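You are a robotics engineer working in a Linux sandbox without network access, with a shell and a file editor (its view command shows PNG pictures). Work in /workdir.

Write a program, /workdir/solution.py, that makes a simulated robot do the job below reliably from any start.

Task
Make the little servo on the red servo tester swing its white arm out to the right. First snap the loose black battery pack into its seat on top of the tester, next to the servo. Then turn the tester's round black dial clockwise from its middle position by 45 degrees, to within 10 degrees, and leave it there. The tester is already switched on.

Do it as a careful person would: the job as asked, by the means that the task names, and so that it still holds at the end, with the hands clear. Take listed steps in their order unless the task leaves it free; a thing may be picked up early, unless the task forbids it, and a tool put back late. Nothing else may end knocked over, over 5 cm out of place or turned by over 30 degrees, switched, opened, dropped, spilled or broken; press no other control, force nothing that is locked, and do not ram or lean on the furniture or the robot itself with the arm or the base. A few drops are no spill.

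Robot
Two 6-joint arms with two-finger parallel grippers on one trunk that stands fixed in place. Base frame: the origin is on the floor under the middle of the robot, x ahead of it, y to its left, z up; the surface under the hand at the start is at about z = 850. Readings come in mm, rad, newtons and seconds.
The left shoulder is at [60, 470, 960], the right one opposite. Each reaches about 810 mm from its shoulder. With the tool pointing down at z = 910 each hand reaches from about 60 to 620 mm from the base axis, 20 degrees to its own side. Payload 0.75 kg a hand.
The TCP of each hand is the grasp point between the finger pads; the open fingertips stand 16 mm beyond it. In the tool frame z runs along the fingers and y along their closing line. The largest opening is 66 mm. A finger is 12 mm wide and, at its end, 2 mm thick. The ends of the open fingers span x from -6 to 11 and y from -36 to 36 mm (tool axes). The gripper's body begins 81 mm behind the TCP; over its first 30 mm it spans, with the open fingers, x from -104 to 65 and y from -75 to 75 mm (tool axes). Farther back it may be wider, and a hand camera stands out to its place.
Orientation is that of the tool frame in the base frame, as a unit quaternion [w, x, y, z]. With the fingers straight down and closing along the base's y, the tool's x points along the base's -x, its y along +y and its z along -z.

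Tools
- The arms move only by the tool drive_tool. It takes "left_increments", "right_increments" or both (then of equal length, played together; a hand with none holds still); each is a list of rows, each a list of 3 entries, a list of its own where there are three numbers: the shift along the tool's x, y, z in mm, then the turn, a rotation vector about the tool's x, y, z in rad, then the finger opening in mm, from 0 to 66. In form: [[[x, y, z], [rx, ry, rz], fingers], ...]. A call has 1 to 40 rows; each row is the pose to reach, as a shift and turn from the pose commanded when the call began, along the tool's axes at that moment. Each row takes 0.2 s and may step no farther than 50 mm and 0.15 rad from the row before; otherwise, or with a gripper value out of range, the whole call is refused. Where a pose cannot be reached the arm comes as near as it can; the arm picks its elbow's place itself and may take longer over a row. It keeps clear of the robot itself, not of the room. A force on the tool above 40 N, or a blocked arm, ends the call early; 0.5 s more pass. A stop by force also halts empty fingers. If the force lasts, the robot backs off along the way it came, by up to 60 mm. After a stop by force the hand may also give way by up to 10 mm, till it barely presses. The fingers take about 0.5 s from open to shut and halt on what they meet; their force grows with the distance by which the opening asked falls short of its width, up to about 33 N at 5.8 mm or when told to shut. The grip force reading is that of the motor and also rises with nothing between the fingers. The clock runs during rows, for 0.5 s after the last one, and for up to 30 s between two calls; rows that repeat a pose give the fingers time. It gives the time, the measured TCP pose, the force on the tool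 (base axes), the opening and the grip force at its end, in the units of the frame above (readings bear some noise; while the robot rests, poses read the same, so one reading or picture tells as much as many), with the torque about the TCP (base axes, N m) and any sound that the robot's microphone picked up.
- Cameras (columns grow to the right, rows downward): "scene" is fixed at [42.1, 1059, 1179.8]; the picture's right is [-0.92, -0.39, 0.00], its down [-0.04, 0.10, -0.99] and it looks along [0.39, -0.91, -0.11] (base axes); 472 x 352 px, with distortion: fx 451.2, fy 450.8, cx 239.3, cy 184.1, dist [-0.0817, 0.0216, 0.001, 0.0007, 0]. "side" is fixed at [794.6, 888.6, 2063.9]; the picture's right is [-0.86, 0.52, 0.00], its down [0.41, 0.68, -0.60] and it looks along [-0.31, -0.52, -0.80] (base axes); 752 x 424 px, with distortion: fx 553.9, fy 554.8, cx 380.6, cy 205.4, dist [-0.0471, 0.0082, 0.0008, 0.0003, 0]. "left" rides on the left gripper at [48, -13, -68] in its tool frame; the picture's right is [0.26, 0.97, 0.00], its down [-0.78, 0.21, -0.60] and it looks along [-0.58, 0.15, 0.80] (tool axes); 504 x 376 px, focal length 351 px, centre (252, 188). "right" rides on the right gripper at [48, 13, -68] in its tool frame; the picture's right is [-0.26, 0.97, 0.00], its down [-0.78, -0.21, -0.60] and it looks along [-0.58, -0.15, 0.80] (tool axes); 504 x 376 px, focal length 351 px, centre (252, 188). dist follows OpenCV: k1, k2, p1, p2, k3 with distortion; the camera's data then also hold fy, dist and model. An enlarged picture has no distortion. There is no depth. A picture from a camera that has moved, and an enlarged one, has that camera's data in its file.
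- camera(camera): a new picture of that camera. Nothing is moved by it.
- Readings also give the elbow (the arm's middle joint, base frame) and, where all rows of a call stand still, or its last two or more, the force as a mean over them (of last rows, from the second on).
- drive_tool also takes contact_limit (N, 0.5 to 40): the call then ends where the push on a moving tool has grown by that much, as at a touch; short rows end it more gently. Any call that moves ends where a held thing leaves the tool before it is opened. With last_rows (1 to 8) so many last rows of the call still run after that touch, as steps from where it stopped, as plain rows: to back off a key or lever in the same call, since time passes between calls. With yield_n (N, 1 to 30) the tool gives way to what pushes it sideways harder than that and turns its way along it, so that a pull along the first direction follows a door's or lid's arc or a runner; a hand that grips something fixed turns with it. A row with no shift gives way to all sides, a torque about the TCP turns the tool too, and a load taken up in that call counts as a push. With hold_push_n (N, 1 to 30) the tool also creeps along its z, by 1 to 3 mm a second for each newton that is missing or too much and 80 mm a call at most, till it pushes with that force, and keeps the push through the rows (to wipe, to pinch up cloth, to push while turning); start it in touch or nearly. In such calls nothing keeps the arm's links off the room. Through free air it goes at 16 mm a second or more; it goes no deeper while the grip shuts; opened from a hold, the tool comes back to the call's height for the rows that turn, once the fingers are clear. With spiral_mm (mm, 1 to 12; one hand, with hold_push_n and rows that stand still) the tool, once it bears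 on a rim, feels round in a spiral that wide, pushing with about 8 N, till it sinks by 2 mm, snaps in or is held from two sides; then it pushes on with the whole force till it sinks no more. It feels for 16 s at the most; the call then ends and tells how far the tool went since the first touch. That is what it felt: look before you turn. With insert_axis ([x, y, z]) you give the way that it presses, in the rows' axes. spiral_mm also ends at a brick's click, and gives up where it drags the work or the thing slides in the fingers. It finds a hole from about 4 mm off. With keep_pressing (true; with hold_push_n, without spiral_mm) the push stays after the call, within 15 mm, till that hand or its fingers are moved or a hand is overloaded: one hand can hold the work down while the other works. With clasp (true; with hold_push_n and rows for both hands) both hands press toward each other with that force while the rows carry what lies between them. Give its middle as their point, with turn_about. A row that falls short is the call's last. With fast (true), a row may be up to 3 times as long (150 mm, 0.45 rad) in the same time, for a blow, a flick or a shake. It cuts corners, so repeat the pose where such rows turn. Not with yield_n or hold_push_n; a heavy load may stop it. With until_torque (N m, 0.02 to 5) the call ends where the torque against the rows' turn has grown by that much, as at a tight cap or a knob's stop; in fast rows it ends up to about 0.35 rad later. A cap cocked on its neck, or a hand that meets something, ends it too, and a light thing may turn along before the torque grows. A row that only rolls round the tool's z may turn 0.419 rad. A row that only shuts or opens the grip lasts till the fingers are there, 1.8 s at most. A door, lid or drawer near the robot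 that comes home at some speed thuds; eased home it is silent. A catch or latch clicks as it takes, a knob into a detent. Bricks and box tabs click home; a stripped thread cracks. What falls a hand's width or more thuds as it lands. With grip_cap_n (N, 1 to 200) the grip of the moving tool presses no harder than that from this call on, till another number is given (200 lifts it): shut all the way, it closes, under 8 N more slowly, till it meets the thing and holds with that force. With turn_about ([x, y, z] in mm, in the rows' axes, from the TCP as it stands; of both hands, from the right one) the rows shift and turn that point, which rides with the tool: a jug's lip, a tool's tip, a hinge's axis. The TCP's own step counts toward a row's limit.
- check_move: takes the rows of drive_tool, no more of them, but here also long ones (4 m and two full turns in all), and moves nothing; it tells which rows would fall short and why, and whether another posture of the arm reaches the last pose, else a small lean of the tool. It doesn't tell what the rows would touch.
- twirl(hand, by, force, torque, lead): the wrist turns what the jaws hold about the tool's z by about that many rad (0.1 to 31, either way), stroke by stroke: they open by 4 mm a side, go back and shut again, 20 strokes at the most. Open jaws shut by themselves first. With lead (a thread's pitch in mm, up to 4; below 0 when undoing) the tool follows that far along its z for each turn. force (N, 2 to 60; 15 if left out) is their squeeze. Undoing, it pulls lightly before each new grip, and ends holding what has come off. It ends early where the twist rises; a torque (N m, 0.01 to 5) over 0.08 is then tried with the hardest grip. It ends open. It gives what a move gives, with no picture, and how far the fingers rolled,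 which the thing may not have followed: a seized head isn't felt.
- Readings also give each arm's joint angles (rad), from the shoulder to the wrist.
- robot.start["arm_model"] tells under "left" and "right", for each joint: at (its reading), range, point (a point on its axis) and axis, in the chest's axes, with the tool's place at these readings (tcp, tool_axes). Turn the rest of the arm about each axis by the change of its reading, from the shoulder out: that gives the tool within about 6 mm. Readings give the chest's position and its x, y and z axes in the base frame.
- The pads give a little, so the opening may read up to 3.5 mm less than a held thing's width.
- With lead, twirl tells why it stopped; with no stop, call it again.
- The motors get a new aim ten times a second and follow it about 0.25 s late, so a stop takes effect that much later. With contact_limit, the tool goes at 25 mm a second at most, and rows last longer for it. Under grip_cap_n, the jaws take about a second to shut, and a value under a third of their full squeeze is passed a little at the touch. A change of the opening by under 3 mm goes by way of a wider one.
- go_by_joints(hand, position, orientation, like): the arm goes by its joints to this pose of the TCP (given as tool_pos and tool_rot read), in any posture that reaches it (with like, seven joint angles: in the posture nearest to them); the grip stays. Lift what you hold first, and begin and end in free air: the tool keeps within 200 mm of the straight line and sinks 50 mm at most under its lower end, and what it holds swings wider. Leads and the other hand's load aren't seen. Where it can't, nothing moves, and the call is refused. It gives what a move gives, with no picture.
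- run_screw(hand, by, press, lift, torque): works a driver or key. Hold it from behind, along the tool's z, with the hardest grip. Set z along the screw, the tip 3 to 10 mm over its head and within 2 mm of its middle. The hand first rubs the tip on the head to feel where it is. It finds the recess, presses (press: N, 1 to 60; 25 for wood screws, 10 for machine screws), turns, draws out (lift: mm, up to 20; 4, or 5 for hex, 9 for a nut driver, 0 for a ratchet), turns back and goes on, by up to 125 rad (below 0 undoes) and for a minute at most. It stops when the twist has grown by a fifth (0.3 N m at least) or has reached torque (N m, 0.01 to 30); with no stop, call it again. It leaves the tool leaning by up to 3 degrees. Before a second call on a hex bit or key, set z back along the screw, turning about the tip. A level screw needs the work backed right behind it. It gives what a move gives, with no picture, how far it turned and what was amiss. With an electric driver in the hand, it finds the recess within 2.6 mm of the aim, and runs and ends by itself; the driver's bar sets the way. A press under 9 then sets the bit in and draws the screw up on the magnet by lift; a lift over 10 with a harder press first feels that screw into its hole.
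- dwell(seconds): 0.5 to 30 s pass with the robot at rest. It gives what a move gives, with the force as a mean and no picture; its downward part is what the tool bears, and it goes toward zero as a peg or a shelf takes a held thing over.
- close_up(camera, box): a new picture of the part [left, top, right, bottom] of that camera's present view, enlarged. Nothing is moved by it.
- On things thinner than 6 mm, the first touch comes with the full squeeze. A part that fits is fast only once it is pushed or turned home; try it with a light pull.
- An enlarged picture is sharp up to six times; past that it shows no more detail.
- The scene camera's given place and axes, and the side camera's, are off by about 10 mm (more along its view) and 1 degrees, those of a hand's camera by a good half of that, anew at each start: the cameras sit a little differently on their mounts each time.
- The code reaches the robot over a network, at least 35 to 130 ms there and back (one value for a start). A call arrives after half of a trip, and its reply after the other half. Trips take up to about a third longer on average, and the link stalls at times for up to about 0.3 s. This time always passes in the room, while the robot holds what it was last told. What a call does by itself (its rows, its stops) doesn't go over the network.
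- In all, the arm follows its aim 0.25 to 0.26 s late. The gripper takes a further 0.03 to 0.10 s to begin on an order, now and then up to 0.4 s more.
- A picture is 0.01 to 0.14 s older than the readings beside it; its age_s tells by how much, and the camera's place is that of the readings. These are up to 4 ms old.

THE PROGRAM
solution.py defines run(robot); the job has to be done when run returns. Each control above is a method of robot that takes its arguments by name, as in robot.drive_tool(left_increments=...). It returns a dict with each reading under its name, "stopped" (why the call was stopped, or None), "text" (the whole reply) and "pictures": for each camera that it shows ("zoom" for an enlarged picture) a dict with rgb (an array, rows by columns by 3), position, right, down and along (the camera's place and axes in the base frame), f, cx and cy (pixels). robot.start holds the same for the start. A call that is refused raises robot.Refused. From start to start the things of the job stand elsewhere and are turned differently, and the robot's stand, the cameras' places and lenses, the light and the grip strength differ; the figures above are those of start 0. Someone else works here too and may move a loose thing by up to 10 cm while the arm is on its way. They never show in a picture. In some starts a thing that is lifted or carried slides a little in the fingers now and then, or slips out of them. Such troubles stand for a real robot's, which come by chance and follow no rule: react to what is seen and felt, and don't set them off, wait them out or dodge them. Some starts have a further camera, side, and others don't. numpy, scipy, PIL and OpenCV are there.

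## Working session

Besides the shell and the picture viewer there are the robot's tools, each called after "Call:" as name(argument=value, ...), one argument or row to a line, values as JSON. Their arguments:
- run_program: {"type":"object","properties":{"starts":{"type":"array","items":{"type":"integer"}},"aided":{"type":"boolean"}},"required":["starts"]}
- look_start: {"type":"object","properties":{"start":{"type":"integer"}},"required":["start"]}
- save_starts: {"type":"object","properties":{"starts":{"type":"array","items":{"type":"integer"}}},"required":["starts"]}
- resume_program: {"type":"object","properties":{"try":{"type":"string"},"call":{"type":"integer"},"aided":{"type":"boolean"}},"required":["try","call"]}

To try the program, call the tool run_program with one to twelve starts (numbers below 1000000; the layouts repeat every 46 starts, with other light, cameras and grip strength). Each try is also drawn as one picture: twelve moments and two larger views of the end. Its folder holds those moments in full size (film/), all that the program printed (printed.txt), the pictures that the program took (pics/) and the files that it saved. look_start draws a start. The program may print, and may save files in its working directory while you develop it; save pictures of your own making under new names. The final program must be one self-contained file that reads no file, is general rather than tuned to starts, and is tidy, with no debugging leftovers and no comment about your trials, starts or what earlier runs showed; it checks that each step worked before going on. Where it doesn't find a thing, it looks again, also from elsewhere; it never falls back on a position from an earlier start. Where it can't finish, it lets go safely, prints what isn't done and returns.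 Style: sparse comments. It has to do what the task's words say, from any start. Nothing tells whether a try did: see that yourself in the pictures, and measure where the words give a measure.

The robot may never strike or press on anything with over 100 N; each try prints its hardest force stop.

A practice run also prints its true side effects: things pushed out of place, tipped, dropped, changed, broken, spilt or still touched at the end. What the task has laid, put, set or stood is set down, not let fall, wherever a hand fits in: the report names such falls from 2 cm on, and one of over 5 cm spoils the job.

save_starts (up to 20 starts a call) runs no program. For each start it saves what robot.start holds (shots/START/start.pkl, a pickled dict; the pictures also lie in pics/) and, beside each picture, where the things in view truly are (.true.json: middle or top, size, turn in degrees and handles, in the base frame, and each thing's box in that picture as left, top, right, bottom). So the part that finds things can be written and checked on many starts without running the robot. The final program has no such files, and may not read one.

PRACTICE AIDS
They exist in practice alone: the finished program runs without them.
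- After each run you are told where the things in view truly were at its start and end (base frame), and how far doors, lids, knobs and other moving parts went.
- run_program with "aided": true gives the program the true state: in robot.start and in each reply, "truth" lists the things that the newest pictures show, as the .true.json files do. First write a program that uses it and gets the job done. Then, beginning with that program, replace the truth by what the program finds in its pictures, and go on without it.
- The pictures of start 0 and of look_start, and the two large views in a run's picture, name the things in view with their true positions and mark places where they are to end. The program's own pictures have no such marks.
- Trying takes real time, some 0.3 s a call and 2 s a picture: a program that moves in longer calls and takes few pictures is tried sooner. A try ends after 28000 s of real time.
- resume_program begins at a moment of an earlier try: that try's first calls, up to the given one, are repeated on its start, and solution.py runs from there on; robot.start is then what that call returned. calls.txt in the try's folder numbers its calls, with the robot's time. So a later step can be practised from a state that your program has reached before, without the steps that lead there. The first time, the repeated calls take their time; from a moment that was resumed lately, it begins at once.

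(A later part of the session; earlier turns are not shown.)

```bash
cd /workdir; sed -n 1230,1620p solution.py
```

```text
        if (angle := read_dial(zoom, tester)) is not None:
            self.dial = angle
        return angle is not None

    def leads(self, view):
        """Places where the pack may be, the likeliest first."""
        leads = [self.spot_box(view, True)]
        if self.pack is None:
            leads += [self.spot_box(arm.first_view, False) for arm in self.arms.values()]
        else:
            leads += [(self.pack, self.box, inf)]
        yield from sorted(filter(None, leads), key=lambda lead: -lead[2])
        yield from (self.spot_box(view, self.spot_tester(view)) for view in self.look_around(self.pack))

    def find_tester(self):
        """Also learns how far the robot has dragged it, always by the same hand, as the two see it differently."""
        views = self.look_around(self.tester, self.surveyor if self.ever_slid else None)
        if (view := next(filter(self.spot_tester, views), None)) is None:
            raise Trouble("the tester is nowhere to be seen")
        if not self.ever_slid or not self.just_slid and apart(self.home @ self.dragged, self.tester)[0] > 25:
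            self.home = self.tester @ inv(self.dragged)
        self.dragged, self.surveyor, self.just_slid = inv(self.home) @ self.tester, self.arm.hand, False
        return view

    def survey(self):
        view = self.find_tester()
        self.seated = self.link.snapped and self.check_seat(view)
        if self.seated:
            self.pack, self.box, self.label = self.tester @ SEATED, PACK_BOX, "up"
            self.note_ground(view, self.things())
            self.check_dial(view, self.tester)
            return
        self.note_ground(view, self.things(False))
        if not any(found and self.examine(found[0]) for found in self.leads(view)):
            self.may_be_tipped = True
            raise Trouble("the pack is nowhere to be seen")
        self.seated = self.label == "up" and self.in_seat(self.pack)

    # ------------------------------------------------------------ coming up to things

    def see_tester(self, guess, again):
        loose = self.pack_rides() and not self.link.snapped
        view = self.arm.look([(guess @ inv(self.tester) @ self.pack, [self.box])] if loose else [])
        T = search_tester(view, self.tester_model(), guess)
        if T is None and again:
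            T = refit_tester(view, self.tester_model(), guess)
        if T is None and self.seated:
            T = search_label(view, variants(view, guess @ SEATED, (-15, 0, 15), (-10, 0, 10)), 25)
            T = None if T is None else T @ inv(SEATED)
        if T is None:
            raise Trouble("the tester is not where it was")
        self.note_tester(T)
        self.sighting = view, T
        return T

    def see_pack(self, guess, again):
        view, level, T = self.arm.look(), self.arm.levelling(self.arm.tool[:3, 3]), None
        view.move(level)
        guess = level @ guess
        if self.label == "up":
            T = search_label(view, guess, 8) if again else None
            if T is None:
                T = search_label(view, variants(view, guess, (-15, 0, 15), (-10, 0, 10)), 45)
        elif found := search_box(view, self.pack[2, 3] - self.box[5], [], near_to(guess, 45), [self.box], guess):
            period = pi if self.label == "side" else pi / 2
            T = found[0] @ rz(period * round(wrap(yaw(guess) - yaw(found[0])) / period))
        if T is None:
            raise Trouble("the pack is not where it was")
        self.pack = T if tilt(self.pack) > .2 else shift(*T[:2, 3], self.pack[2, 3]) @ rz(yaw(T))
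        return inv(level) @ T

    def close_in(self, hand, at, grips, costs, see, distances):
        """Measures a thing from each of the distances; gives its pose as read at the best grip, and that grip."""
        arm, k, things, known = self.use(hand), None, self.things(), at
        at = inv(arm.levelling((known @ grips)[:, :3, 3].mean(0))) @ known
        for stage, far in enumerate(distances):
            cost = costs(at) + arm.distrust(known @ grips)
            cost += 0 if k is None else 3 * norm(grips - grips[k], axis=(1, 2)).clip(0, 1)
            if cost.min() == inf:
                raise OutOfReach(f"the {hand} hand finds no grip within reach")
            k = cost.argmin()
            arm.goal = known @ grips[k]
            far = next((more for more in range(far, 80, 4) if clearance(
                backed(arm.goal, more), things, gripper_points(OPEN)) > far / 5), 80)
            arm.travel(backed(at @ grips[k], far), self.things(), 30, at @ grips[k])
            guess, ahead = at, arm.parallax(at @ grips[k])
            at = see(inv(ahead) @ guess, stage > 0)
            at = arm.parallax(at @ grips[k]) @ at
            if (np.array(apart(guess, at)) > (50, .35)).any():
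                raise Trouble("something has been moved")
        if abs(arm.q[5] + wrap(joints(hand, at @ grips[k])[5] - arm.q[5])) > HIGH[5] + .16:
            raise OutOfReach(f"the {hand} wrist can't turn far enough")
        return at, k

    # ------------------------------------------------------------ the pack

    def pick(self, hand, costs):
        if not self.arms[hand].slants and (view := self.look_at(self.tester[:3, 3], 380, by=hand)):
            self.spot_tester(view)
        pack, k = self.close_in(hand, self.pack, GRASPS, lambda at: costs + arm_cost(hand, at @ GRASPS, 0),
                                self.see_pack, (80, 30))
        arm = self.arm
        arm.grip(PACK_OPENING)
        arm.line(pack @ GRASPS[k])
        arm.grip(0)
        if min(abs(arm.width + 1 - side) for side in (30, 44, 48)) > 3.5:
            raise Trouble("the fingers didn't close on the pack")
        arm.held, arm.goal, self.way_back = inv(arm.tool) @ pack, None, (arm.tool, self.bottom(pack))
        arm.line(pulled_in(hand, shift(z=20) @ arm.tool))
        if self.label == "up":
            self.check_held(arm.look())
        return k

    def check_held(self, view):
        arm = self.arm
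        if (T := search_label(view, arm.tool @ SLIPS @ arm.held, 12)) is None:
            self.may_be_tipped = True
            raise Trouble("the pack can't be made out between the fingers")
        arm.held = inv(arm.tool) @ T

    def bottom(self, pack):
        return apply(pack, lattice([self.box], 99))[:, 2].min()

    def set_down(self, tool, level):
        """Lowers the pack onto that level, with the hand in the given pose but for its height."""
        arm = self.arm

        def above(z):
            return shift(z=level + z - self.bottom(tool @ arm.held)) @ tool

        arm.travel(above(30), self.things(), CARRY_ROOM, tool)
        if self.label == "up":
            with suppress(Trouble):
                self.check_held(arm.look())
        arm.line(pulled_in(arm.hand, above(7)))
        arm.press(arm.tool[2, 3] - above(-3)[2, 3], 6)
        self.pack, self.way_back = above(0) @ arm.held, None
        arm.release(PACK_OPENING)

    def move_pack(self, picks, wishes, tip_over):
        """Picks the pack and sets it down elsewhere, tipped toward its far side if asked."""
        holds, box = (TIPPED, STANDING_BOX if self.label == "down" else FLAT_BOX) if tip_over else (GRASPS, self.box)
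        known = sample(blur(self.ground != 0, 8), (SPOTS[None, :, :2] - GROUND[0, 0, :2]) / CELL)[0] > .45
        free = norm(SPOTS[:, None] - self.clutter(), axis=-1).min(1, initial=inf) > 55
        free &= distance(SPOTS, self.tester, CASE) > 65
        for spots in (SPOTS[free & known], SPOTS[free]):
            plan = plan_set_down(spots, box[5], self.pack, picks, holds, wishes, self.things(False), self.margin + 15)
            if plan:
                break
        else:
            raise NoPlan("no way to move the pack")
        hand, k, place = plan
        taken = self.pick(hand, grasps_like(k, picks[list(SIDE).index(hand)]))
        self.may_be_tipped |= tip_over
        self.set_down(place @ holds[k] @ inv(GRASPS[k]) @ GRASPS[taken], TABLE)

    def seat_pack(self, hand, picks):
        """Measures the seat with the empty hand in its working posture, then fetches the pack."""
        tester, k = self.close_in(hand, self.tester, SEATED @ GRASPS,
                                  lambda at: picks + seat_costs(hand, at, self.margin / 2),
                                  self.see_tester, (80, 40, 15))
        self.arm.line(pulled_in(hand, backed(self.arm.tool, 45)))
        self.pick(hand, grasps_like(k, picks + seat_costs(hand, tester, 0)))
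        self.press_home(tester)

    def press_home(self, tester):
        """Presses the pack where its sockets are likeliest to meet the studs, until it snaps."""
        arm = self.arm

        def over(z, offset=(0, 0)):
            return tester @ shift(*offset, z) @ SEATED @ inv(arm.held)

        arm.travel(over(30), self.things(), CARRY_ROOM, over(0))
        chance, drift = np.exp(-norm(PECKS, axis=-1) / 2), np.zeros(2)
        for _ in range(20):
            view = arm.look()
            self.check_held(view)
            view.blockers.append((arm.tool @ arm.held, [(-23, 23, -25, 25, -16, 16)]))
            ahead = arm.parallax(over(0))
            if (seen := refit_tester(view, BARE_TESTER, inv(ahead) @ tester)) is None:
                raise Trouble("the tester is not where it was")
            tester = ahead @ seen
            if clearance(self.tester @ inv(tester) @ over(0), self.things(), gripper_points(round(arm.width))) < -3:
                raise Trouble("the pack has slid too far in the fingers")
            target = PECKS.reshape(-1, 2)[blur(chance, 2).argmax()]
            arm.line(over(18, target - drift))
            arm.line(over(6, target - drift))
            landed = inv(tester @ SEATED) @ arm.tool @ arm.held
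            arm.press(landed[2, 3] - 2, 10)
            if self.link.snapped:
                self.pack, self.way_back, self.margin = self.tester @ SEATED, None, MARGIN
                return arm.release(PACK_OPENING)
            drift += .6 * (landed[:2, 3] - target)
            chance *= 1 - .9 * np.exp(-(norm(PECKS - landed[:2, 3], axis=-1) / 1.7) ** 4)
            arm.line(pulled_in(arm.hand, over(28)))
        raise Trouble("the pack didn't snap in")

    def work_on_pack(self):
        self.link.snapped = False
        picks = grasp_room(self.pack, self.things(False)) + both_hands(arm_cost, self.pack @ GRASPS, self.margin)
        picks += self.distrust(self.pack @ GRASPS)
        if self.label == "up":
            wishes = both_hands(seat_costs, self.tester, self.margin) + self.distrust(self.tester @ SEATED @ GRASPS)
        else:
            wishes = np.tile(np.where((LEANS > .6) & ((HEADINGS == 0) | (self.label == "down")), 0, inf), (2, 1))
        best = cheapest(picks + wishes)
        if best and self.label == "up" and not self.pack_rides():
            self.seat_pack(best[0], picks[list(SIDE).index(best[0])])
        elif best and self.label != "up":
            self.move_pack(picks + wishes, None, True)
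        else:
            self.move_pack(picks, wishes, False)

    # ------------------------------------------------------------ the tester

    def slide_tester(self, goals, by_pack):
        """Slides the tester to the first of the goals that it can."""
        room, obstacles = handle_costs(self.tester, self.things(), by_pack), self.clutter()
        distrust = self.distrust(self.tester @ SLIDE_GRIPS)
        if not self.pack_rides():
            obstacles = np.vstack([obstacles, apply(self.pack, lattice([self.box], 20))])
        for goal in itertools.islice(goals, 300):
            move = inv(self.tester) @ goal
            best = cheapest(room + distrust + both_hands(slide_costs, self.tester, move, self.margin / 2))
            if best and in_the_way(obstacles, self.tester, goal).sum() < (5 if self.margin else 30):
                break
        else:
            raise NoPlan("no way to slide the tester")
        hand = best[0]
        tester, k = self.close_in(hand, self.tester, SLIDE_GRIPS, lambda at: room + slide_costs(hand, at, move, 0),
                                  self.see_tester, (80, 30))
        arm = self.arm
        arm.grip(SLIDE_OPENINGS[k])
        arm.line(tester @ SLIDE_GRIPS[k])
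        self.ever_slid = self.just_slid = True
        arm.grip(SLIDE_SHUT[k], 20)
        if arm.width < SLIDE_SHUT[k] + 4 < OPEN:
            raise Trouble("the fingers didn't get hold of the tester")
        end = tester @ move @ SLIDE_HOLDS[k]
        end = arm.parallax(end) @ end
        stages = int(apart(arm.tool, end)[0] / 15) + 1 if BY_PACK[k] else 1
        for T in between(arm.tool, shift(z=-1) @ end, np.arange(1, stages + 1) / stages):
            if BY_PACK[k]:
                self.keep_seated()
            arm.line(pulled_in(hand, T, 1), free=False)
        self.note_tester(arm.tool @ inv(SLIDE_HOLDS[k]))
        if BY_PACK[k]:
            self.keep_seated()
        arm.release(SLIDE_OPENINGS[k])

    def keep_seated(self):
        if not self.link.snapped:
            self.arm.press(3, 10)
        if not self.link.snapped:
            raise Trouble("the pack has come loose")

    def turn_dial(self):
        angle = (self.dial or 0) - DIAL_GOAL
        distrust = self.distrust(self.tester @ DIAL_GRIPS)
        best = cheapest(both_hands(stroke_costs, self.tester, angle, self.margin) + distrust[:, None])
        if not best:
            raise Trouble("the dial is out of reach")
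        hand = best[0]
        tester, k = self.close_in(hand, self.tester, DIAL_GRIPS, lambda at: stroke_costs(hand, at, angle, 0).min(0),
                                  self.see_tester, (80, 32))
        arm = self.arm
        if self.check_dial(*self.sighting) and abs(self.dial - DIAL_GOAL - angle) > radians(8):
            return
        part = DIAL_STEP * (stroke_costs(hand, tester, angle, 0)[:, k].argmin() + 1.5)
        part = np.clip((self.dial or 0) - DIAL_GOAL, -part, part) + DIAL_PLAY * np.sign(angle)
        arm.grip(DIAL_OPENING)
        arm.line(tester @ DIAL_GRIPS[k])
        arm.grip(0, 12)
        if not 16 < arm.width < 30:
            raise Trouble("the fingers didn't close on the dial")
        axis, start = tester @ shift(*DIAL_AT), arm.tool
        turns = np.linspace(0, part, int(abs(part) / radians(3)) + 3)[1:]
        arm.follow([pulled_in(hand, T, 1) for T in shift(z=-1) @ axis @ rz(turns) @ inv(axis) @ start], free=False)
        self.dial = (self.dial or 0) - yaw(inv(axis) @ arm.tool @ inv(start) @ axis)
        arm.release(DIAL_OPENING)

    # ------------------------------------------------------------ all of it

    def dial_is_set(self):
        return self.dial is not None and abs(self.dial - DIAL_GOAL) < DIAL_TOLERANCE

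    def undone(self):
        wants = [("the pack is not snapped into its seat", self.seated),
                 ("the dial is not at 45 degrees", self.dial_is_set()),
                 ("the tester is not back in its place", displacement(self.dragged) < 1)]
        return [what for what, done in wants if not done]

    def step(self):
        home = self.tester @ inv(self.dragged)
        if self.seated and self.dial_is_set():
            return self.slide_tester(ways_back(self.tester, home), by_pack=not self.margin)
        room = grasp_room(self.pack, self.things(False))

        def in_reach(tester, margin):
            if self.seated:
                return dial_in_reach(tester, margin)
            picks = room + both_hands(arm_cost, tester @ inv(self.tester) @ self.pack @ GRASPS, margin)
            return (picks.min() < inf or not self.pack_rides()) and seat_in_reach(tester, margin)

        if not in_reach(self.tester, self.margin):
            try:
                places = nearer_places(self.tester, home, self.seated, self.margin + 10)
                return self.slide_tester((T for T in places if in_reach(T, self.margin + 10)), by_pack=self.seated)
            except NoPlan:
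                self.margin = 0
        return self.turn_dial() if self.seated else self.work_on_pack()

    def let_go(self):
        """Sets down what is held, opens the fingers and takes the hand away."""
        if not (arm := self.arm):
            return
        if arm.goal is not None:
            arm.failed.append(arm.goal)
            arm.goal = None
        for back in (True, True, False):
            with suppress(Trouble):
                if arm.held is not None and not self.link.snapped:
                    self.set_down(*self.way_back if back else (arm.tool, self.level_under(arm.tool)))
        if self.way_back:
            self.pack = shift(*arm.tool[:2, 3], self.level_under(arm.tool) + PACK_BOX[5])
            self.way_back, self.may_be_tipped = None, True
        with suppress(Trouble):
            if arm.opening < OPEN or arm.tool[2, 3] < TESTER_TOP + 70:
                arm.release(np.clip(arm.width + 14, DIAL_OPENING, OPEN))


def run(robot):
    job, setbacks = Job(robot), []
    job.park()
    for _ in range(40):
        try:
            job.survey()
            if not job.undone():
                break
            job.step()
        except (Trouble, ValueError, cv2.error) as trouble:
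            setbacks.append(trouble)
            job.margin = 0 if isinstance(trouble, NoPlan) else min(job.margin + 5 * isinstance(trouble, OutOfReach), 25)
            job.let_go()
            if len(setbacks) > 12:
                break
    job.park()
    if job.undone():
        print("Not done:", "; ".join(job.undone()), *[f"({trouble})" for trouble in setbacks[-1:]])
    else:
        print("Done.")
```

```bash
cd /workdir; cp solution.py old/final_036.py; rm -rf old/src_036; cp -r src old/src_036; md5sum solution.py; python3 -c "import solution"; python3 -m pyflakes solution.py 2>&1 | head; ls runs | sed 's/.*start//' | sort -n | uniq | tr '\n' ' '
```

```text
75b215eb02ee5cdaf6c0b9193eb7dbb4  solution.py
python3.13: No module named pyflakes
0 1 2 3 4 5 6 7 8 9 10 11 12 13 14 15 16 17 18 19 20 21 22 23 24 25 26 27 28 29 30 31 32 33 34 35 36 37 38 39 40 41 42 43 44 45 47 48 49 51 52 53 54 55 56 57 58 59 60 61 62 64 66 70 80 81 93 96 104 107 108 109 110 112 126 127 139 142 150 153 158 173 185 188 199 219 245 265 311 357 
```

Call:
run_program(
  starts=[400,401,402,403,404,405,406,407,408,409],
)

```text
start 400: the program ran to its end; ended at 339 s after 134 calls; force stops 0; side effects: none; picture: runs/036_start400/film.png
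truly, at the start (base frame, mm): servo tester middle [620.0, 112.0, 884.0], turned -48.0 degrees; servo angle dial middle [577.0, 124.0, 889.0], turned to -0.0 degrees (shut -90.0, open 90.0); battery pack middle [450.0, 0.0, 865.0], turned -90.0 degrees; jumper wire middle [506.0, 278.0, 852.0], turned 50.0 degrees; servo horn middle [626.0, 155.0, 921.0], turned to -0.0 degrees (shut -92.0, open 92.0); servo tester switch middle [603.0, 89.0, 882.0], turned to 12.0 degrees (shut -12.0, open 12.0); practice board middle [570.0, 340.0, 858.0], turned -86.0 degrees; sweep button middle [627.0, 62.0, 883.0], slid to -0.0 (shut 0.0, open 3.0); jumper wire middle [528.0, 402.0, 852.0], turned -55.0 degrees; three-way terminal block middle [628.0, 365.0, 857.0], turned -62.0 degrees; flux brush middle [538.0, 475.0, 866.0], turned -32.0 degrees
truly, at the end (base frame, mm): servo tester middle [617.0, 109.0, 884.0], turned -49.0 degrees; servo angle dial middle [573.0, 122.0, 889.0], turned to 42.8 degrees (shut -90.0, open 90.0); alcohol dispenser dish middle [550.0, 550.0, 950.0], slid to -0.0 (shut 0.0, open 7.0); flux brush middle [538.0, 475.0, 866.0], turned -32.0 degrees; alcohol dispenser middle [550.0, 550.0, 894.0], turned -90.0 degrees; jumper wire middle [528.0, 402.0, 852.0], turned -55.0 degrees; jumper wire middle [506.0, 278.0, 852.0], turned 50.0 degrees; practice board middle [570.0, 340.0, 858.0], turned -86.0 degrees; printed block middle [555.0, 672.0, 863.0], turned -66.0 degrees; three-way terminal block middle [628.0, 365.0, 857.0], turned -62.0 degrees
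truly, parts that move: servo angle dial turns from -90 (shut) to 90 (open) degrees: -0 at the start, -0 to 48.1 on the way, 42.8 at the end; servo horn turns from -92 (shut) to 92 (open) degrees: -0 at the start, -0 to 47.7 on the way, 43.2 at the end; servo tester switch turns from -12 (shut) to 12 (open) degrees: 12 at the start, 12 to 12 on the way, 12 at the end; sweep button slides from 0 (shut) to 3 (open) mm: -0 at the start, -0 to -0 on the way, -0 at the end; alcohol dispenser dish slides from 0 (shut) to 7 (open) mm: -0 at the start, -0 to -0 on the way, -0 at the end; fifth-lowest-row far-left drawer slides from 0 (shut) to 118 (open) mm: 0 at the start, 0 to 0 on the way, 0 at the end; relays drawer slides from 0 (shut) to 118 (open) mm: 0 at the start, 0 to 0 on the way, 0 at the end; fourth-lowest-row far-left drawer slides from 0 (shut) to 118 (open) mm: 0 at the start, 0 to 0 on the way, 0 at the end
Done.

start 401: the program ran to its end; ended at 145 s after 63 calls; force stops 0; side effects: none; picture: runs/036_start401/film.png
truly, at the start (base frame, mm): servo tester middle [571.0, -98.0, 884.0], turned -24.0 degrees; servo angle dial middle [527.0, -105.0, 889.0], turned to -0.0 degrees (shut -90.0, open 90.0); battery pack middle [450.0, -200.0, 865.0], turned -90.0 degrees; jumper wire middle [506.0, 78.0, 852.0], turned 50.0 degrees; servo horn middle [559.0, -56.0, 921.0], turned to -0.0 degrees (shut -92.0, open 92.0); jumper wire middle [528.0, 202.0, 852.0], turned -55.0 degrees; practice board middle [570.0, 140.0, 858.0], turned -86.0 degrees; servo tester switch middle [565.0, -126.0, 882.0], turned to 12.0 degrees (shut -12.0, open 12.0); flux brush middle [538.0, 275.0, 866.0], turned -32.0 degrees; sweep button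 middle [598.0, -141.0, 883.0], slid to -0.0 (shut 0.0, open 3.0); jumper wire middle [569.0, 229.0, 852.0], turned -15.0 degrees; alcohol dispenser dish middle [550.0, 350.0, 950.0], slid to -0.0 (shut 0.0, open 7.0); three-way terminal block middle [628.0, 165.0, 857.0], turned -62.0 degrees; alcohol dispenser middle [550.0, 350.0, 894.0], turned -90.0 degrees
truly, at the end (base frame, mm): servo tester middle [570.0, -98.0, 884.0], turned -25.0 degrees; servo angle dial middle [525.0, -104.0, 889.0], turned to 45.5 degrees (shut -90.0, open 90.0); alcohol dispenser dish middle [550.0, 350.0, 950.0], slid to -0.0 (shut 0.0, open 7.0); alcohol dispenser middle [550.0, 350.0, 894.0], turned -90.0 degrees; vise crank middle [540.0, 583.0, 886.0], turned to 0.0 degrees (shut 0.0, open 3960.0); printed block middle [555.0, 472.0, 863.0], turned -66.0 degrees; flux brush middle [538.0, 275.0, 866.0], turned -32.0 degrees; vise jaw middle [630.0, 585.0, 885.0], slid to 0.0 (shut 0.0, open 44.0)
truly, parts that move: servo angle dial turns from -90 (shut) to 90 (open) degrees: -0 at the start, -0 to 45.5 on the way, 45.5 at the end; servo horn turns from -92 (shut) to 92 (open) degrees: -0 at the start, -0 to 45.2 on the way, 45.2 at the end; servo tester switch turns from -12 (shut) to 12 (open) degrees: 12 at the start, 12 to 12 on the way, 12 at the end; sweep button slides from 0 (shut) to 3 (open) mm: -0 at the start, -0 to -0 on the way, -0 at the end; alcohol dispenser dish slides from 0 (shut) to 7 (open) mm: -0 at the start, -0 to -0 on the way, -0 at the end; vise crank turns from 0 (shut) to 3960 (open) degrees: 0 at the start, 0 to 0 on the way, 0 at the end; vise jaw slides from 0 (shut) to 44 (open) mm: 0 at the start, 0 to 0 on the way, 0 at the end
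Done.

start 402: the program ran to its end; ended at 191 s after 81 calls; force stops 1, the hardest at 40 N; side effects: none; picture: runs/036_start402/film.png
truly, at the start (base frame, mm): servo tester middle [611.0, -17.0, 884.0], turned -37.0 degrees; servo angle dial middle [566.0, -13.0, 889.0], turned to -0.0 degrees (shut -90.0, open 90.0); battery pack middle [500.0, -200.0, 865.0], turned -90.0 degrees; jumper wire middle [556.0, 78.0, 852.0], turned 50.0 degrees; servo tester switch middle [599.0, -43.0, 882.0], turned to 12.0 degrees (shut -12.0, open 12.0); servo horn middle [609.0, 27.0, 921.0], turned to -0.0 degrees (shut -92.0, open 92.0); sweep button middle [627.0, -65.0, 883.0], slid to -0.0 (shut 0.0, open 3.0); jumper wire middle [579.0, 201.0, 852.0], turned -55.0 degrees; practice board middle [620.0, 140.0, 858.0], turned -86.0 degrees; flux brush middle [588.0, 275.0, 866.0], turned -32.0 degrees; jumper wire middle [619.0, 229.0, 852.0], turned -15.0 degrees; alcohol dispenser dish middle [600.0, 350.0, 950.0], slid to -0.0 (shut 0.0, open 7.0)
truly, at the end (base frame, mm): servo tester middle [574.0, -29.0, 884.0], turned -45.0 degrees; servo angle dial middle [531.0, -19.0, 889.0], turned to 43.7 degrees (shut -90.0, open 90.0); alcohol dispenser dish middle [600.0, 350.0, 950.0], slid to -0.0 (shut 0.0, open 7.0); alcohol dispenser middle [600.0, 350.0, 894.0], turned -90.0 degrees; vise crank middle [590.0, 583.0, 886.0], turned to 0.0 degrees (shut 0.0, open 3960.0); printed block middle [605.0, 472.0, 863.0], turned -66.0 degrees; flux brush middle [588.0, 275.0, 866.0], turned -32.0 degrees
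truly, parts that move: servo angle dial turns from -90 (shut) to 90 (open) degrees: -0 at the start, -0.2 to 44.1 on the way, 43.7 at the end; servo tester switch turns from -12 (shut) to 12 (open) degrees: 12 at the start, 12 to 12 on the way, 12 at the end; servo horn turns from -92 (shut) to 92 (open) degrees: -0 at the start, -0 to 43.8 on the way, 43.8 at the end; sweep button slides from 0 (shut) to 3 (open) mm: -0 at the start, -0 to -0 on the way, -0 at the end; alcohol dispenser dish slides from 0 (shut) to 7 (open) mm: -0 at the start, -0 to -0 on the way, -0 at the end; vise crank turns from 0 (shut) to 3960 (open) degrees: 0 at the start, 0 to 0 on the way, 0 at the end
Done.

start 403: the program ran to its end; ended at 284 s after 139 calls; force stops 0; side effects: none; picture: runs/036_start403/film.png
truly, at the start (base frame, mm): servo tester middle [644.0, 176.0, 884.0], turned 90.0 degrees; servo angle dial middle [668.0, 138.0, 889.0], turned to -0.0 degrees (shut -90.0, open 90.0); jumper wire middle [506.0, 278.0, 852.0], turned 50.0 degrees; battery pack middle [450.0, 0.0, 865.0], turned -90.0 degrees; servo horn middle [610.0, 148.0, 921.0], turned to -0.0 degrees (shut -92.0, open 92.0); practice board middle [570.0, 340.0, 858.0], turned -86.0 degrees; jumper wire middle [528.0, 402.0, 852.0], turned -55.0 degrees; flux brush middle [538.0, 475.0, 866.0], turned -32.0 degrees; three-way terminal block middle [628.0, 365.0, 857.0], turned -62.0 degrees; sweep button middle [672.0, 218.0, 883.0], slid to -0.0 (shut 0.0, open 3.0); servo tester switch middle [672.0, 182.0, 882.0], turned to 12.0 degrees (shut -12.0, open 12.0); alcohol dispenser dish middle [550.0, 550.0, 950.0], slid to -0.0 (shut 0.0, open 7.0); alcohol dispenser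 middle [550.0, 550.0, 894.0], turned -90.0 degrees
truly, at the end (base frame, mm): servo tester middle [617.0, 186.0, 884.0], turned 101.0 degrees; servo angle dial middle [648.0, 153.0, 889.0], turned to 47.6 degrees (shut -90.0, open 90.0); jumper wire middle [528.0, 402.0, 852.0], turned -55.0 degrees; jumper wire middle [506.0, 278.0, 852.0], turned 50.0 degrees; practice board middle [570.0, 340.0, 858.0], turned -86.0 degrees; battery pack middle [585.0, 218.0, 896.0], turned 101.0 degrees; three-way terminal block middle [628.0, 365.0, 857.0], turned -62.0 degrees
truly, parts that move: servo angle dial turns from -90 (shut) to 90 (open) degrees: -0 at the start, -0.9 to 47.6 on the way, 47.6 at the end; servo horn turns from -92 (shut) to 92 (open) degrees: -0 at the start, -0.4 to 47.3 on the way, 47.3 at the end; sweep button slides from 0 (shut) to 3 (open) mm: -0 at the start, -0 to -0 on the way, -0 at the end; servo tester switch turns from -12 (shut) to 12 (open) degrees: 12 at the start, 12 to 12 on the way, 12 at the end; alcohol dispenser dish slides from 0 (shut) to 7 (open) mm: -0 at the start, -0 to -0 on the way, -0 at the end; gears drawer slides from 0 (shut) to 118 (open) mm: 0 at the start, 0 to 0 on the way, 0 at the end; terminals drawer slides from 0 (shut) to 118 (open) mm: 0 at the start, 0 to 0 on the way, 0 at the end; soldering station switch turns from -12 (shut) to 12 (open) degrees: -12 at the start, -12 to -12 on the way, -12 at the end
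Done.

start 404: the program ran to its end; ended at 241 s after 124 calls; force stops 0; side effects: none; picture: runs/036_start404/film.png
truly, at the start (base frame, mm): servo tester middle [641.0, 151.0, 884.0], turned 50.0 degrees; servo angle dial middle [635.0, 107.0, 889.0], turned to -0.0 degrees (shut -90.0, open 90.0); battery pack middle [450.0, 0.0, 865.0], turned -90.0 degrees; jumper wire middle [506.0, 278.0, 852.0], turned 50.0 degrees; servo horn middle [597.0, 152.0, 921.0], turned to -0.0 degrees (shut -92.0, open 92.0); practice board middle [570.0, 340.0, 858.0], turned -86.0 degrees; jumper wire middle [528.0, 402.0, 852.0], turned -55.0 degrees; servo tester switch middle [666.0, 137.0, 882.0], turned to 12.0 degrees (shut -12.0, open 12.0)
truly, at the end (base frame, mm): servo tester middle [602.0, 161.0, 884.0], turned 38.0 degrees; servo angle dial middle [587.0, 118.0, 889.0], turned to 45.7 degrees (shut -90.0, open 90.0); alcohol dispenser dish middle [550.0, 550.0, 950.0], slid to -0.0 (shut 0.0, open 7.0); flux brush middle [538.0, 475.0, 866.0], turned -32.0 degrees; alcohol dispenser middle [550.0, 550.0, 894.0], turned -90.0 degrees; jumper wire middle [506.0, 278.0, 852.0], turned 50.0 degrees; jumper wire middle [569.0, 429.0, 852.0], turned -15.0 degrees; practice board middle [570.0, 340.0, 858.0], turned -86.0 degrees; printed block middle [555.0, 672.0, 863.0], turned -66.0 degrees; servo horn middle [565.0, 171.0, 921.0], turned to 45.2 degrees (shut -92.0, open 92.0); three-way terminal block middle [628.0, 365.0, 857.0], turned -62.0 degrees
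truly, parts that move: servo angle dial turns from -90 (shut) to 90 (open) degrees: -0 at the start, -0 to 45.7 on the way, 45.7 at the end; servo horn turns from -92 (shut) to 92 (open) degrees: -0 at the start, -0 to 45.2 on the way, 45.2 at the end; servo tester switch turns from -12 (shut) to 12 (open) degrees: 12 at the start, 12 to 12 on the way, 12 at the end; alcohol dispenser dish slides from 0 (shut) to 7 (open) mm: -0 at the start, -0 to -0 on the way, -0 at the end; sweep button slides from 0 (shut) to 3 (open) mm: -0 at the start, -0 to -0 on the way, -0 at the end; gears drawer slides from 0 (shut) to 118 (open) mm: 0 at the start, 0 to 0 on the way, 0 at the end; fifth-lowest-row third-from-left drawer slides from 0 (shut) to 118 (open) mm: 0 at the start, 0 to 0 on the way, 0 at the end; terminals drawer slides from 0 (shut) to 118 (open) mm: 0 at the start, 0 to 0 on the way, 0 at the end
Done.

start 405: the program ran to its end; ended at 358 s after 186 calls; force stops 0; side effects: none; picture: runs/036_start405/film.png
truly, at the start (base frame, mm): servo tester middle [638.0, 192.0, 884.0], turned 78.0 degrees; servo angle dial middle [653.0, 150.0, 889.0], turned to -0.0 degrees (shut -90.0, open 90.0); battery pack middle [450.0, 0.0, 865.0], turned -90.0 degrees; jumper wire middle [506.0, 278.0, 852.0], turned 50.0 degrees; jumper wire middle [528.0, 402.0, 852.0], turned -55.0 degrees; practice board middle [570.0, 340.0, 858.0], turned -86.0 degrees; servo horn middle [599.0, 172.0, 921.0], turned to -0.0 degrees (shut -92.0, open 92.0); flux brush middle [538.0, 475.0, 866.0], turned -32.0 degrees; alcohol dispenser dish middle [550.0, 550.0, 950.0], slid to -0.0 (shut 0.0, open 7.0); jumper wire middle [569.0, 429.0, 852.0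], turned -15.0 degrees; three-way terminal block middle [628.0, 365.0, 857.0], turned -62.0 degrees; alcohol dispenser middle [550.0, 550.0, 894.0], turned -90.0 degrees; sweep button middle [674.0, 227.0, 883.0], slid to -0.0 (shut 0.0, open 3.0); servo tester switch middle [667.0, 192.0, 882.0], turned to 12.0 degrees (shut -12.0, open 12.0); tied wire coil middle [695.0, 468.0, 855.0], turned -50.0 degrees; soldering iron cord middle [722.0, 470.0, 859.0]
truly, at the end (base frame, mm): servo tester middle [638.0, 187.0, 884.0], turned 79.0 degrees; servo angle dial middle [654.0, 145.0, 889.0], turned to 45.9 degrees (shut -90.0, open 90.0); alcohol dispenser dish middle [550.0, 550.0, 950.0], slid to -0.0 (shut 0.0, open 7.0); flux brush middle [538.0, 475.0, 866.0], turned -32.0 degrees; alcohol dispenser middle [550.0, 550.0, 894.0], turned -90.0 degrees; jumper wire middle [528.0, 402.0, 852.0], turned -55.0 degrees; jumper wire middle [569.0, 429.0, 852.0], turned -15.0 degrees; jumper wire middle [506.0, 278.0, 852.0], turned 50.0 degrees; practice board middle [570.0, 340.0, 858.0], turned -86.0 degrees; printed block middle [555.0, 672.0, 863.0], turned -66.0 degrees; three-way terminal block middle [628.0, 365.0, 857.0], turned -62.0 degrees
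truly, parts that move: servo angle dial turns from -90 (shut) to 90 (open) degrees: -0 at the start, -0 to 46 on the way, 45.9 at the end; servo horn turns from -92 (shut) to 92 (open) degrees: -0 at the start, -0 to 45.8 on the way, 45.8 at the end; alcohol dispenser dish slides from 0 (shut) to 7 (open) mm: -0 at the start, -0 to -0 on the way, -0 at the end; sweep button slides from 0 (shut) to 3 (open) mm: -0 at the start, -0 to -0 on the way, -0 at the end; servo tester switch turns from -12 (shut) to 12 (open) degrees: 12 at the start, 12 to 12 on the way, 12 at the end; gears drawer slides from 0 (shut) to 118 (open) mm: 0 at the start, 0 to 0 on the way, 0 at the end; fifth-lowest-row third-from-left drawer slides from 0 (shut) to 118 (open) mm: 0 at the start, 0 to 0 on the way, 0 at the end; soldering station switch turns from -12 (shut) to 12 (open) degrees: -12 at the start, -12 to -12 on the way, -12 at the end
Done.

start 406: the program ran to its end; ended at 148 s after 63 calls; force stops 0; side effects: none; picture: runs/036_start406/film.png
truly, at the start (base frame, mm): servo tester middle [539.0, -18.0, 884.0], turned -142.0 degrees; servo angle dial middle [554.0, 24.0, 889.0], turned to -0.0 degrees (shut -90.0, open 90.0); battery pack middle [450.0, -150.0, 865.0], turned -90.0 degrees; sweep button middle [489.0, -22.0, 883.0], slid to -0.0 (shut 0.0, open 3.0); jumper wire middle [506.0, 128.0, 852.0], turned 50.0 degrees; servo tester switch middle [517.0, 0.0, 882.0], turned to 12.0 degrees (shut -12.0, open 12.0); servo horn middle [582.0, -27.0, 921.0], turned to -0.0 degrees (shut -92.0, open 92.0); jumper wire middle [528.0, 252.0, 852.0], turned -55.0 degrees; practice board middle [570.0, 190.0, 858.0], turned -86.0 degrees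; flux brush middle [538.0, 325.0, 866.0], turned -32.0 degrees; jumper wire middle [569.0, 279.0, 852.0], turned -15.0 degrees; alcohol dispenser dish middle [550.0, 400.0, 950.0], slid to -0.0 (shut 0.0, open 7.0); three-way terminal block middle [628.0, 215.0, 857.0], turned -62.0 degrees; alcohol dispenser middle [550.0, 400.0, 894.0], turned -90.0 degrees
truly, at the end (base frame, mm): servo tester middle [540.0, -17.0, 884.0], turned -142.0 degrees; servo angle dial middle [554.0, 25.0, 889.0], turned to 44.1 degrees (shut -90.0, open 90.0); alcohol dispenser dish middle [550.0, 400.0, 950.0], slid to -0.0 (shut 0.0, open 7.0); alcohol dispenser middle [550.0, 400.0, 894.0], turned -90.0 degrees; flux brush middle [538.0, 325.0, 866.0], turned -32.0 degrees; printed block middle [555.0, 522.0, 863.0], turned -66.0 degrees; vise crank middle [540.0, 633.0, 886.0], turned to 0.0 degrees (shut 0.0, open 3960.0); jumper wire middle [569.0, 279.0, 852.0], turned -15.0 degrees
truly, parts that move: servo angle dial turns from -90 (shut) to 90 (open) degrees: -0 at the start, -0.3 to 44.1 on the way, 44.1 at the end; sweep button slides from 0 (shut) to 3 (open) mm: -0 at the start, -0 to -0 on the way, -0 at the end; servo tester switch turns from -12 (shut) to 12 (open) degrees: 12 at the start, 12 to 12 on the way, 12 at the end; servo horn turns from -92 (shut) to 92 (open) degrees: -0 at the start, -0 to 43.9 on the way, 43.9 at the end; alcohol dispenser dish slides from 0 (shut) to 7 (open) mm: -0 at the start, -0 to -0 on the way, -0 at the end; vise crank turns from 0 (shut) to 3960 (open) degrees: 0 at the start, 0 to 0 on the way, 0 at the end
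Done.

start 407: the program ran to its end; ended at 168 s after 80 calls; force stops 0; side effects: none; picture: runs/036_start407/film.png
truly, at the start (base frame, mm): servo tester middle [537.0, -47.0, 884.0], turned -160.0 degrees; servo angle dial middle [565.0, -12.0, 889.0], turned to -0.0 degrees (shut -90.0, open 90.0); battery pack middle [450.0, -200.0, 865.0], turned -90.0 degrees; sweep button middle [488.0, -35.0, 883.0], slid to -0.0 (shut 0.0, open 3.0); servo horn middle [575.0, -69.0, 921.0], turned to -0.0 degrees (shut -92.0, open 92.0); jumper wire middle [506.0, 78.0, 852.0], turned 50.0 degrees; servo tester switch middle [522.0, -23.0, 882.0], turned to 12.0 degrees (shut -12.0, open 12.0); jumper wire middle [529.0, 201.0, 852.0], turned -55.0 degrees; practice board middle [570.0, 140.0, 858.0], turned -86.0 degrees; flux brush middle [538.0, 275.0, 866.0], turned -32.0 degrees; jumper wire middle [569.0, 229.0, 852.0], turned -15.0 degrees; three-way terminal block middle [628.0, 165.0, 857.0], turned -62.0 degrees
truly, at the end (base frame, mm): servo tester middle [538.0, -48.0, 884.0], turned -161.0 degrees; servo angle dial middle [566.0, -12.0, 889.0], turned to 48.6 degrees (shut -90.0, open 90.0)
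truly, parts that move: servo angle dial turns from -90 (shut) to 90 (open) degrees: -0 at the start, -0.3 to 48.6 on the way, 48.6 at the end; sweep button slides from 0 (shut) to 3 (open) mm: -0 at the start, -0 to -0 on the way, -0 at the end; servo horn turns from -92 (shut) to 92 (open) degrees: -0 at the start, -0 to 48.2 on the way, 48.2 at the end; servo tester switch turns from -12 (shut) to 12 (open) degrees: 12 at the start, 12 to 12 on the way, 12 at the end
Done.

start 408: the program ran to its end; ended at 294 s after 126 calls; force stops 0; side effects: none; picture: runs/036_start408/film.png
truly, at the start (base frame, mm): servo tester middle [605.0, 78.0, 884.0], turned 44.0 degrees; servo angle dial middle [594.0, 34.0, 889.0], turned to -0.0 degrees (shut -90.0, open 90.0); jumper wire middle [506.0, 178.0, 852.0], turned 50.0 degrees; servo horn middle [562.0, 83.0, 921.0], turned to -0.0 degrees (shut -92.0, open 92.0); battery pack middle [450.0, -100.0, 865.0], turned -90.0 degrees; jumper wire middle [528.0, 302.0, 852.0], turned -55.0 degrees; practice board middle [570.0, 240.0, 858.0], turned -86.0 degrees; flux brush middle [538.0, 375.0, 866.0], turned -32.0 degrees; jumper wire middle [569.0, 329.0, 852.0], turned -15.0 degrees; servo tester switch middle [629.0, 62.0, 882.0], turned to 12.0 degrees (shut -12.0, open 12.0); alcohol dispenser dish middle [550.0, 450.0, 950.0], slid to -0.0 (shut 0.0, open 7.0); three-way terminal block middle [628.0, 265.0, 857.0], turned -62.0 degrees; sweep button middle [655.0, 87.0, 883.0], slid to -0.0 (shut 0.0, open 3.0); alcohol dispenser middle [550.0, 450.0, 894.0], turned -90.0 degrees
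truly, at the end (base frame, mm): servo tester middle [594.0, 71.0, 884.0], turned 37.0 degrees; servo angle dial middle [578.0, 29.0, 889.0], turned to 47.0 degrees (shut -90.0, open 90.0); alcohol dispenser dish middle [550.0, 450.0, 950.0], slid to -0.0 (shut 0.0, open 7.0); alcohol dispenser middle [550.0, 450.0, 894.0], turned -90.0 degrees; flux brush middle [538.0, 375.0, 866.0], turned -32.0 degrees; vise crank middle [540.0, 683.0, 886.0], turned to 0.0 degrees (shut 0.0, open 3960.0); practice board middle [570.0, 240.0, 858.0], turned -86.0 degrees
truly, parts that move: servo angle dial turns from -90 (shut) to 90 (open) degrees: -0 at the start, -0 to 47 on the way, 47 at the end; servo horn turns from -92 (shut) to 92 (open) degrees: -0 at the start, -0 to 46.5 on the way, 46.5 at the end; servo tester switch turns from -12 (shut) to 12 (open) degrees: 12 at the start, 12 to 12 on the way, 12 at the end; alcohol dispenser dish slides from 0 (shut) to 7 (open) mm: -0 at the start, -0 to -0 on the way, -0 at the end; sweep button slides from 0 (shut) to 3 (open) mm: -0 at the start, -0 to -0 on the way, -0 at the end; vise crank turns from 0 (shut) to 3960 (open) degrees: 0 at the start, 0 to 0 on the way, 0 at the end; soldering station switch turns from -12 (shut) to 12 (open) degrees: -12 at the start, -12 to -12 on the way, -12 at the end; third-lowest-row far-left drawer slides from 0 (shut) to 118 (open) mm: 0 at the start, 0 to 0 on the way, 0 at the end
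Done.

start 409: the program ran to its end; ended at 354 s after 168 calls; force stops 0; side effects: none; picture: runs/036_start409/film.png
truly, at the start (base frame, mm): servo tester middle [587.0, -102.0, 884.0], turned 84.0 degrees; servo angle dial middle [607.0, -142.0, 889.0], turned to -0.0 degrees (shut -90.0, open 90.0); jumper wire middle [506.0, 78.0, 852.0], turned 50.0 degrees; battery pack middle [450.0, -200.0, 865.0], turned -90.0 degrees; servo horn middle [551.0, -127.0, 921.0], turned to -0.0 degrees (shut -92.0, open 92.0); practice board middle [570.0, 140.0, 858.0], turned -86.0 degrees; jumper wire middle [529.0, 201.0, 852.0], turned -55.0 degrees; sweep button middle [619.0, -63.0, 883.0], slid to -0.0 (shut 0.0, open 3.0); servo tester switch middle [615.0, -99.0, 882.0], turned to 12.0 degrees (shut -12.0, open 12.0); flux brush middle [538.0, 275.0, 866.0], turned -32.0 degrees; jumper wire middle [569.0, 229.0, 852.0], turned -15.0 degrees; three-way terminal block middle [628.0, 165.0, 857.0], turned -62.0 degrees; alcohol dispenser dish middle [550.0, 350.0, 950.0], slid to -0.0 (shut 0.0, open 7.0)
truly, at the end (base frame, mm): servo tester middle [592.0, -115.0, 884.0], turned 66.0 degrees; servo angle dial middle [599.0, -159.0, 889.0], turned to 46.4 degrees (shut -90.0, open 90.0); alcohol dispenser dish middle [550.0, 350.0, 950.0], slid to -0.0 (shut 0.0, open 7.0); alcohol dispenser middle [550.0, 350.0, 894.0], turned -90.0 degrees; vise crank middle [540.0, 583.0, 886.0], turned to 0.0 degrees (shut 0.0, open 3960.0); flux brush middle [538.0, 275.0, 866.0], turned -32.0 degrees; vise jaw middle [630.0, 585.0, 885.0], slid to 0.0 (shut 0.0, open 44.0)
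truly, parts that move: servo angle dial turns from -90 (shut) to 90 (open) degrees: -0 at the start, -2.8 to 46.4 on the way, 46.4 at the end; servo horn turns from -92 (shut) to 92 (open) degrees: -0 at the start, -2.3 to 46 on the way, 46 at the end; sweep button slides from 0 (shut) to 3 (open) mm: -0 at the start, -0 to -0 on the way, -0 at the end; servo tester switch turns from -12 (shut) to 12 (open) degrees: 12 at the start, 12 to 12 on the way, 12 at the end; alcohol dispenser dish slides from 0 (shut) to 7 (open) mm: -0 at the start, -0 to -0 on the way, -0 at the end; vise crank turns from 0 (shut) to 3960 (open) degrees: 0 at the start, 0 to 0 on the way, 0 at the end; vise jaw slides from 0 (shut) to 44 (open) mm: 0 at the start, 0 to 0 on the way, 0 at the end
Done.
```

```bash
cd /workdir; cat t50.py; echo ----; cat t51.py; ls runs/036_start400 runs/036_start400/film runs/036_start400/pics | head -70; for s in 400 401 402 403 404 405 406 407 408 409; do echo $s $(cat runs/036_start$s/printed.txt); done
```

```text
import glob,re
from PIL import Image,ImageDraw
W,H=336,250
sheet=Image.new('RGB',(W*6,H*4))
for i,s in enumerate(range(36,46)):
    fs=sorted(glob.glob(f'runs/032_start{s}/pics/*.png'))
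    z=[f for f in fs if 'zoom' in f]
    k=fs.index(z[-2])
    for j,f in enumerate((fs[k-1],fs[k])):
        im=Image.open(f).convert('RGB').resize((W,H))
        ImageDraw.Draw(im).text((4,4),f'{s} {f.split("/")[-1]}',fill=(0,255,255))
        n=2*i+j
        sheet.paste(im,(W*(n%6),H*(n//6)))
sheet.save('v/final10.png')
----
import glob,sys
import numpy as np
from PIL import Image,ImageDraw
run,out=sys.argv[1],sys.argv[2]
lo,hi=(int(sys.argv[3]),int(sys.argv[4])) if len(sys.argv)>3 else (1,9999)
fs=[f for f in sorted(glob.glob(f'runs/{run}/pics/*.png')) if 'zoom' not in f and lo<=int(f.split('/')[-1][:3])<=hi]
W,H,C=250,187,8
sheet=Image.new('RGB',(W*C,H*((len(fs)+C-1)//C)))
for n,f in enumerate(fs):
    a=np.asarray(Image.open(f).convert('RGB').resize((W,H)))
    im=Image.fromarray((255*(a/255.)**.65).astype('uint8'))
    ImageDraw.Draw(im).text((4,4),f.split("/")[-1][:-4],fill=(0,0,255))
    sheet.paste(im,(W*(n%C),H*(n//C)))
sheet.save(out); print(len(fs),sheet.size)
runs/036_start400:
calls.txt
film
film.png
pics
printed.txt
solution.py

runs/036_start400/film:
00_0s.png
01_23s.png
02_49s.png
03_67s.png
04_89s.png
05_114s.png
06_138s.png
07_170s.png
08_202s.png
09_248s.png
10_303s.png
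11_339s.png

runs/036_start400/pics:
000_left.json
000_left.png
000_right.json
000_right.png
000_scene.json
000_scene.png
000_side.json
000_side.png
011_right.json
011_right.png
014_right.json
014_right.png
015_zoom.json
015_zoom.png
021_left.json
021_left.png
023_left.json
023_left.png
040_right.json
040_right.png
042_right.json
042_right.png
043_zoom.json
043_zoom.png
050_left.json
050_left.png
052_left.json
052_left.png
054_left.json
054_left.png
058_left.json
058_left.png
060_left.json
060_left.png
066_left.json
066_left.png
069_left.json
069_left.png
075_left.json
075_left.png
089_right.json
089_right.png
090_zoom.json
090_zoom.png
091_zoom.json
091_zoom.png
096_left.json
400 Done.
401 Done.
402 Done.
403 Done.
404 Done.
405 Done.
406 Done.
407 Done.
408 Done.
409 Done.
```

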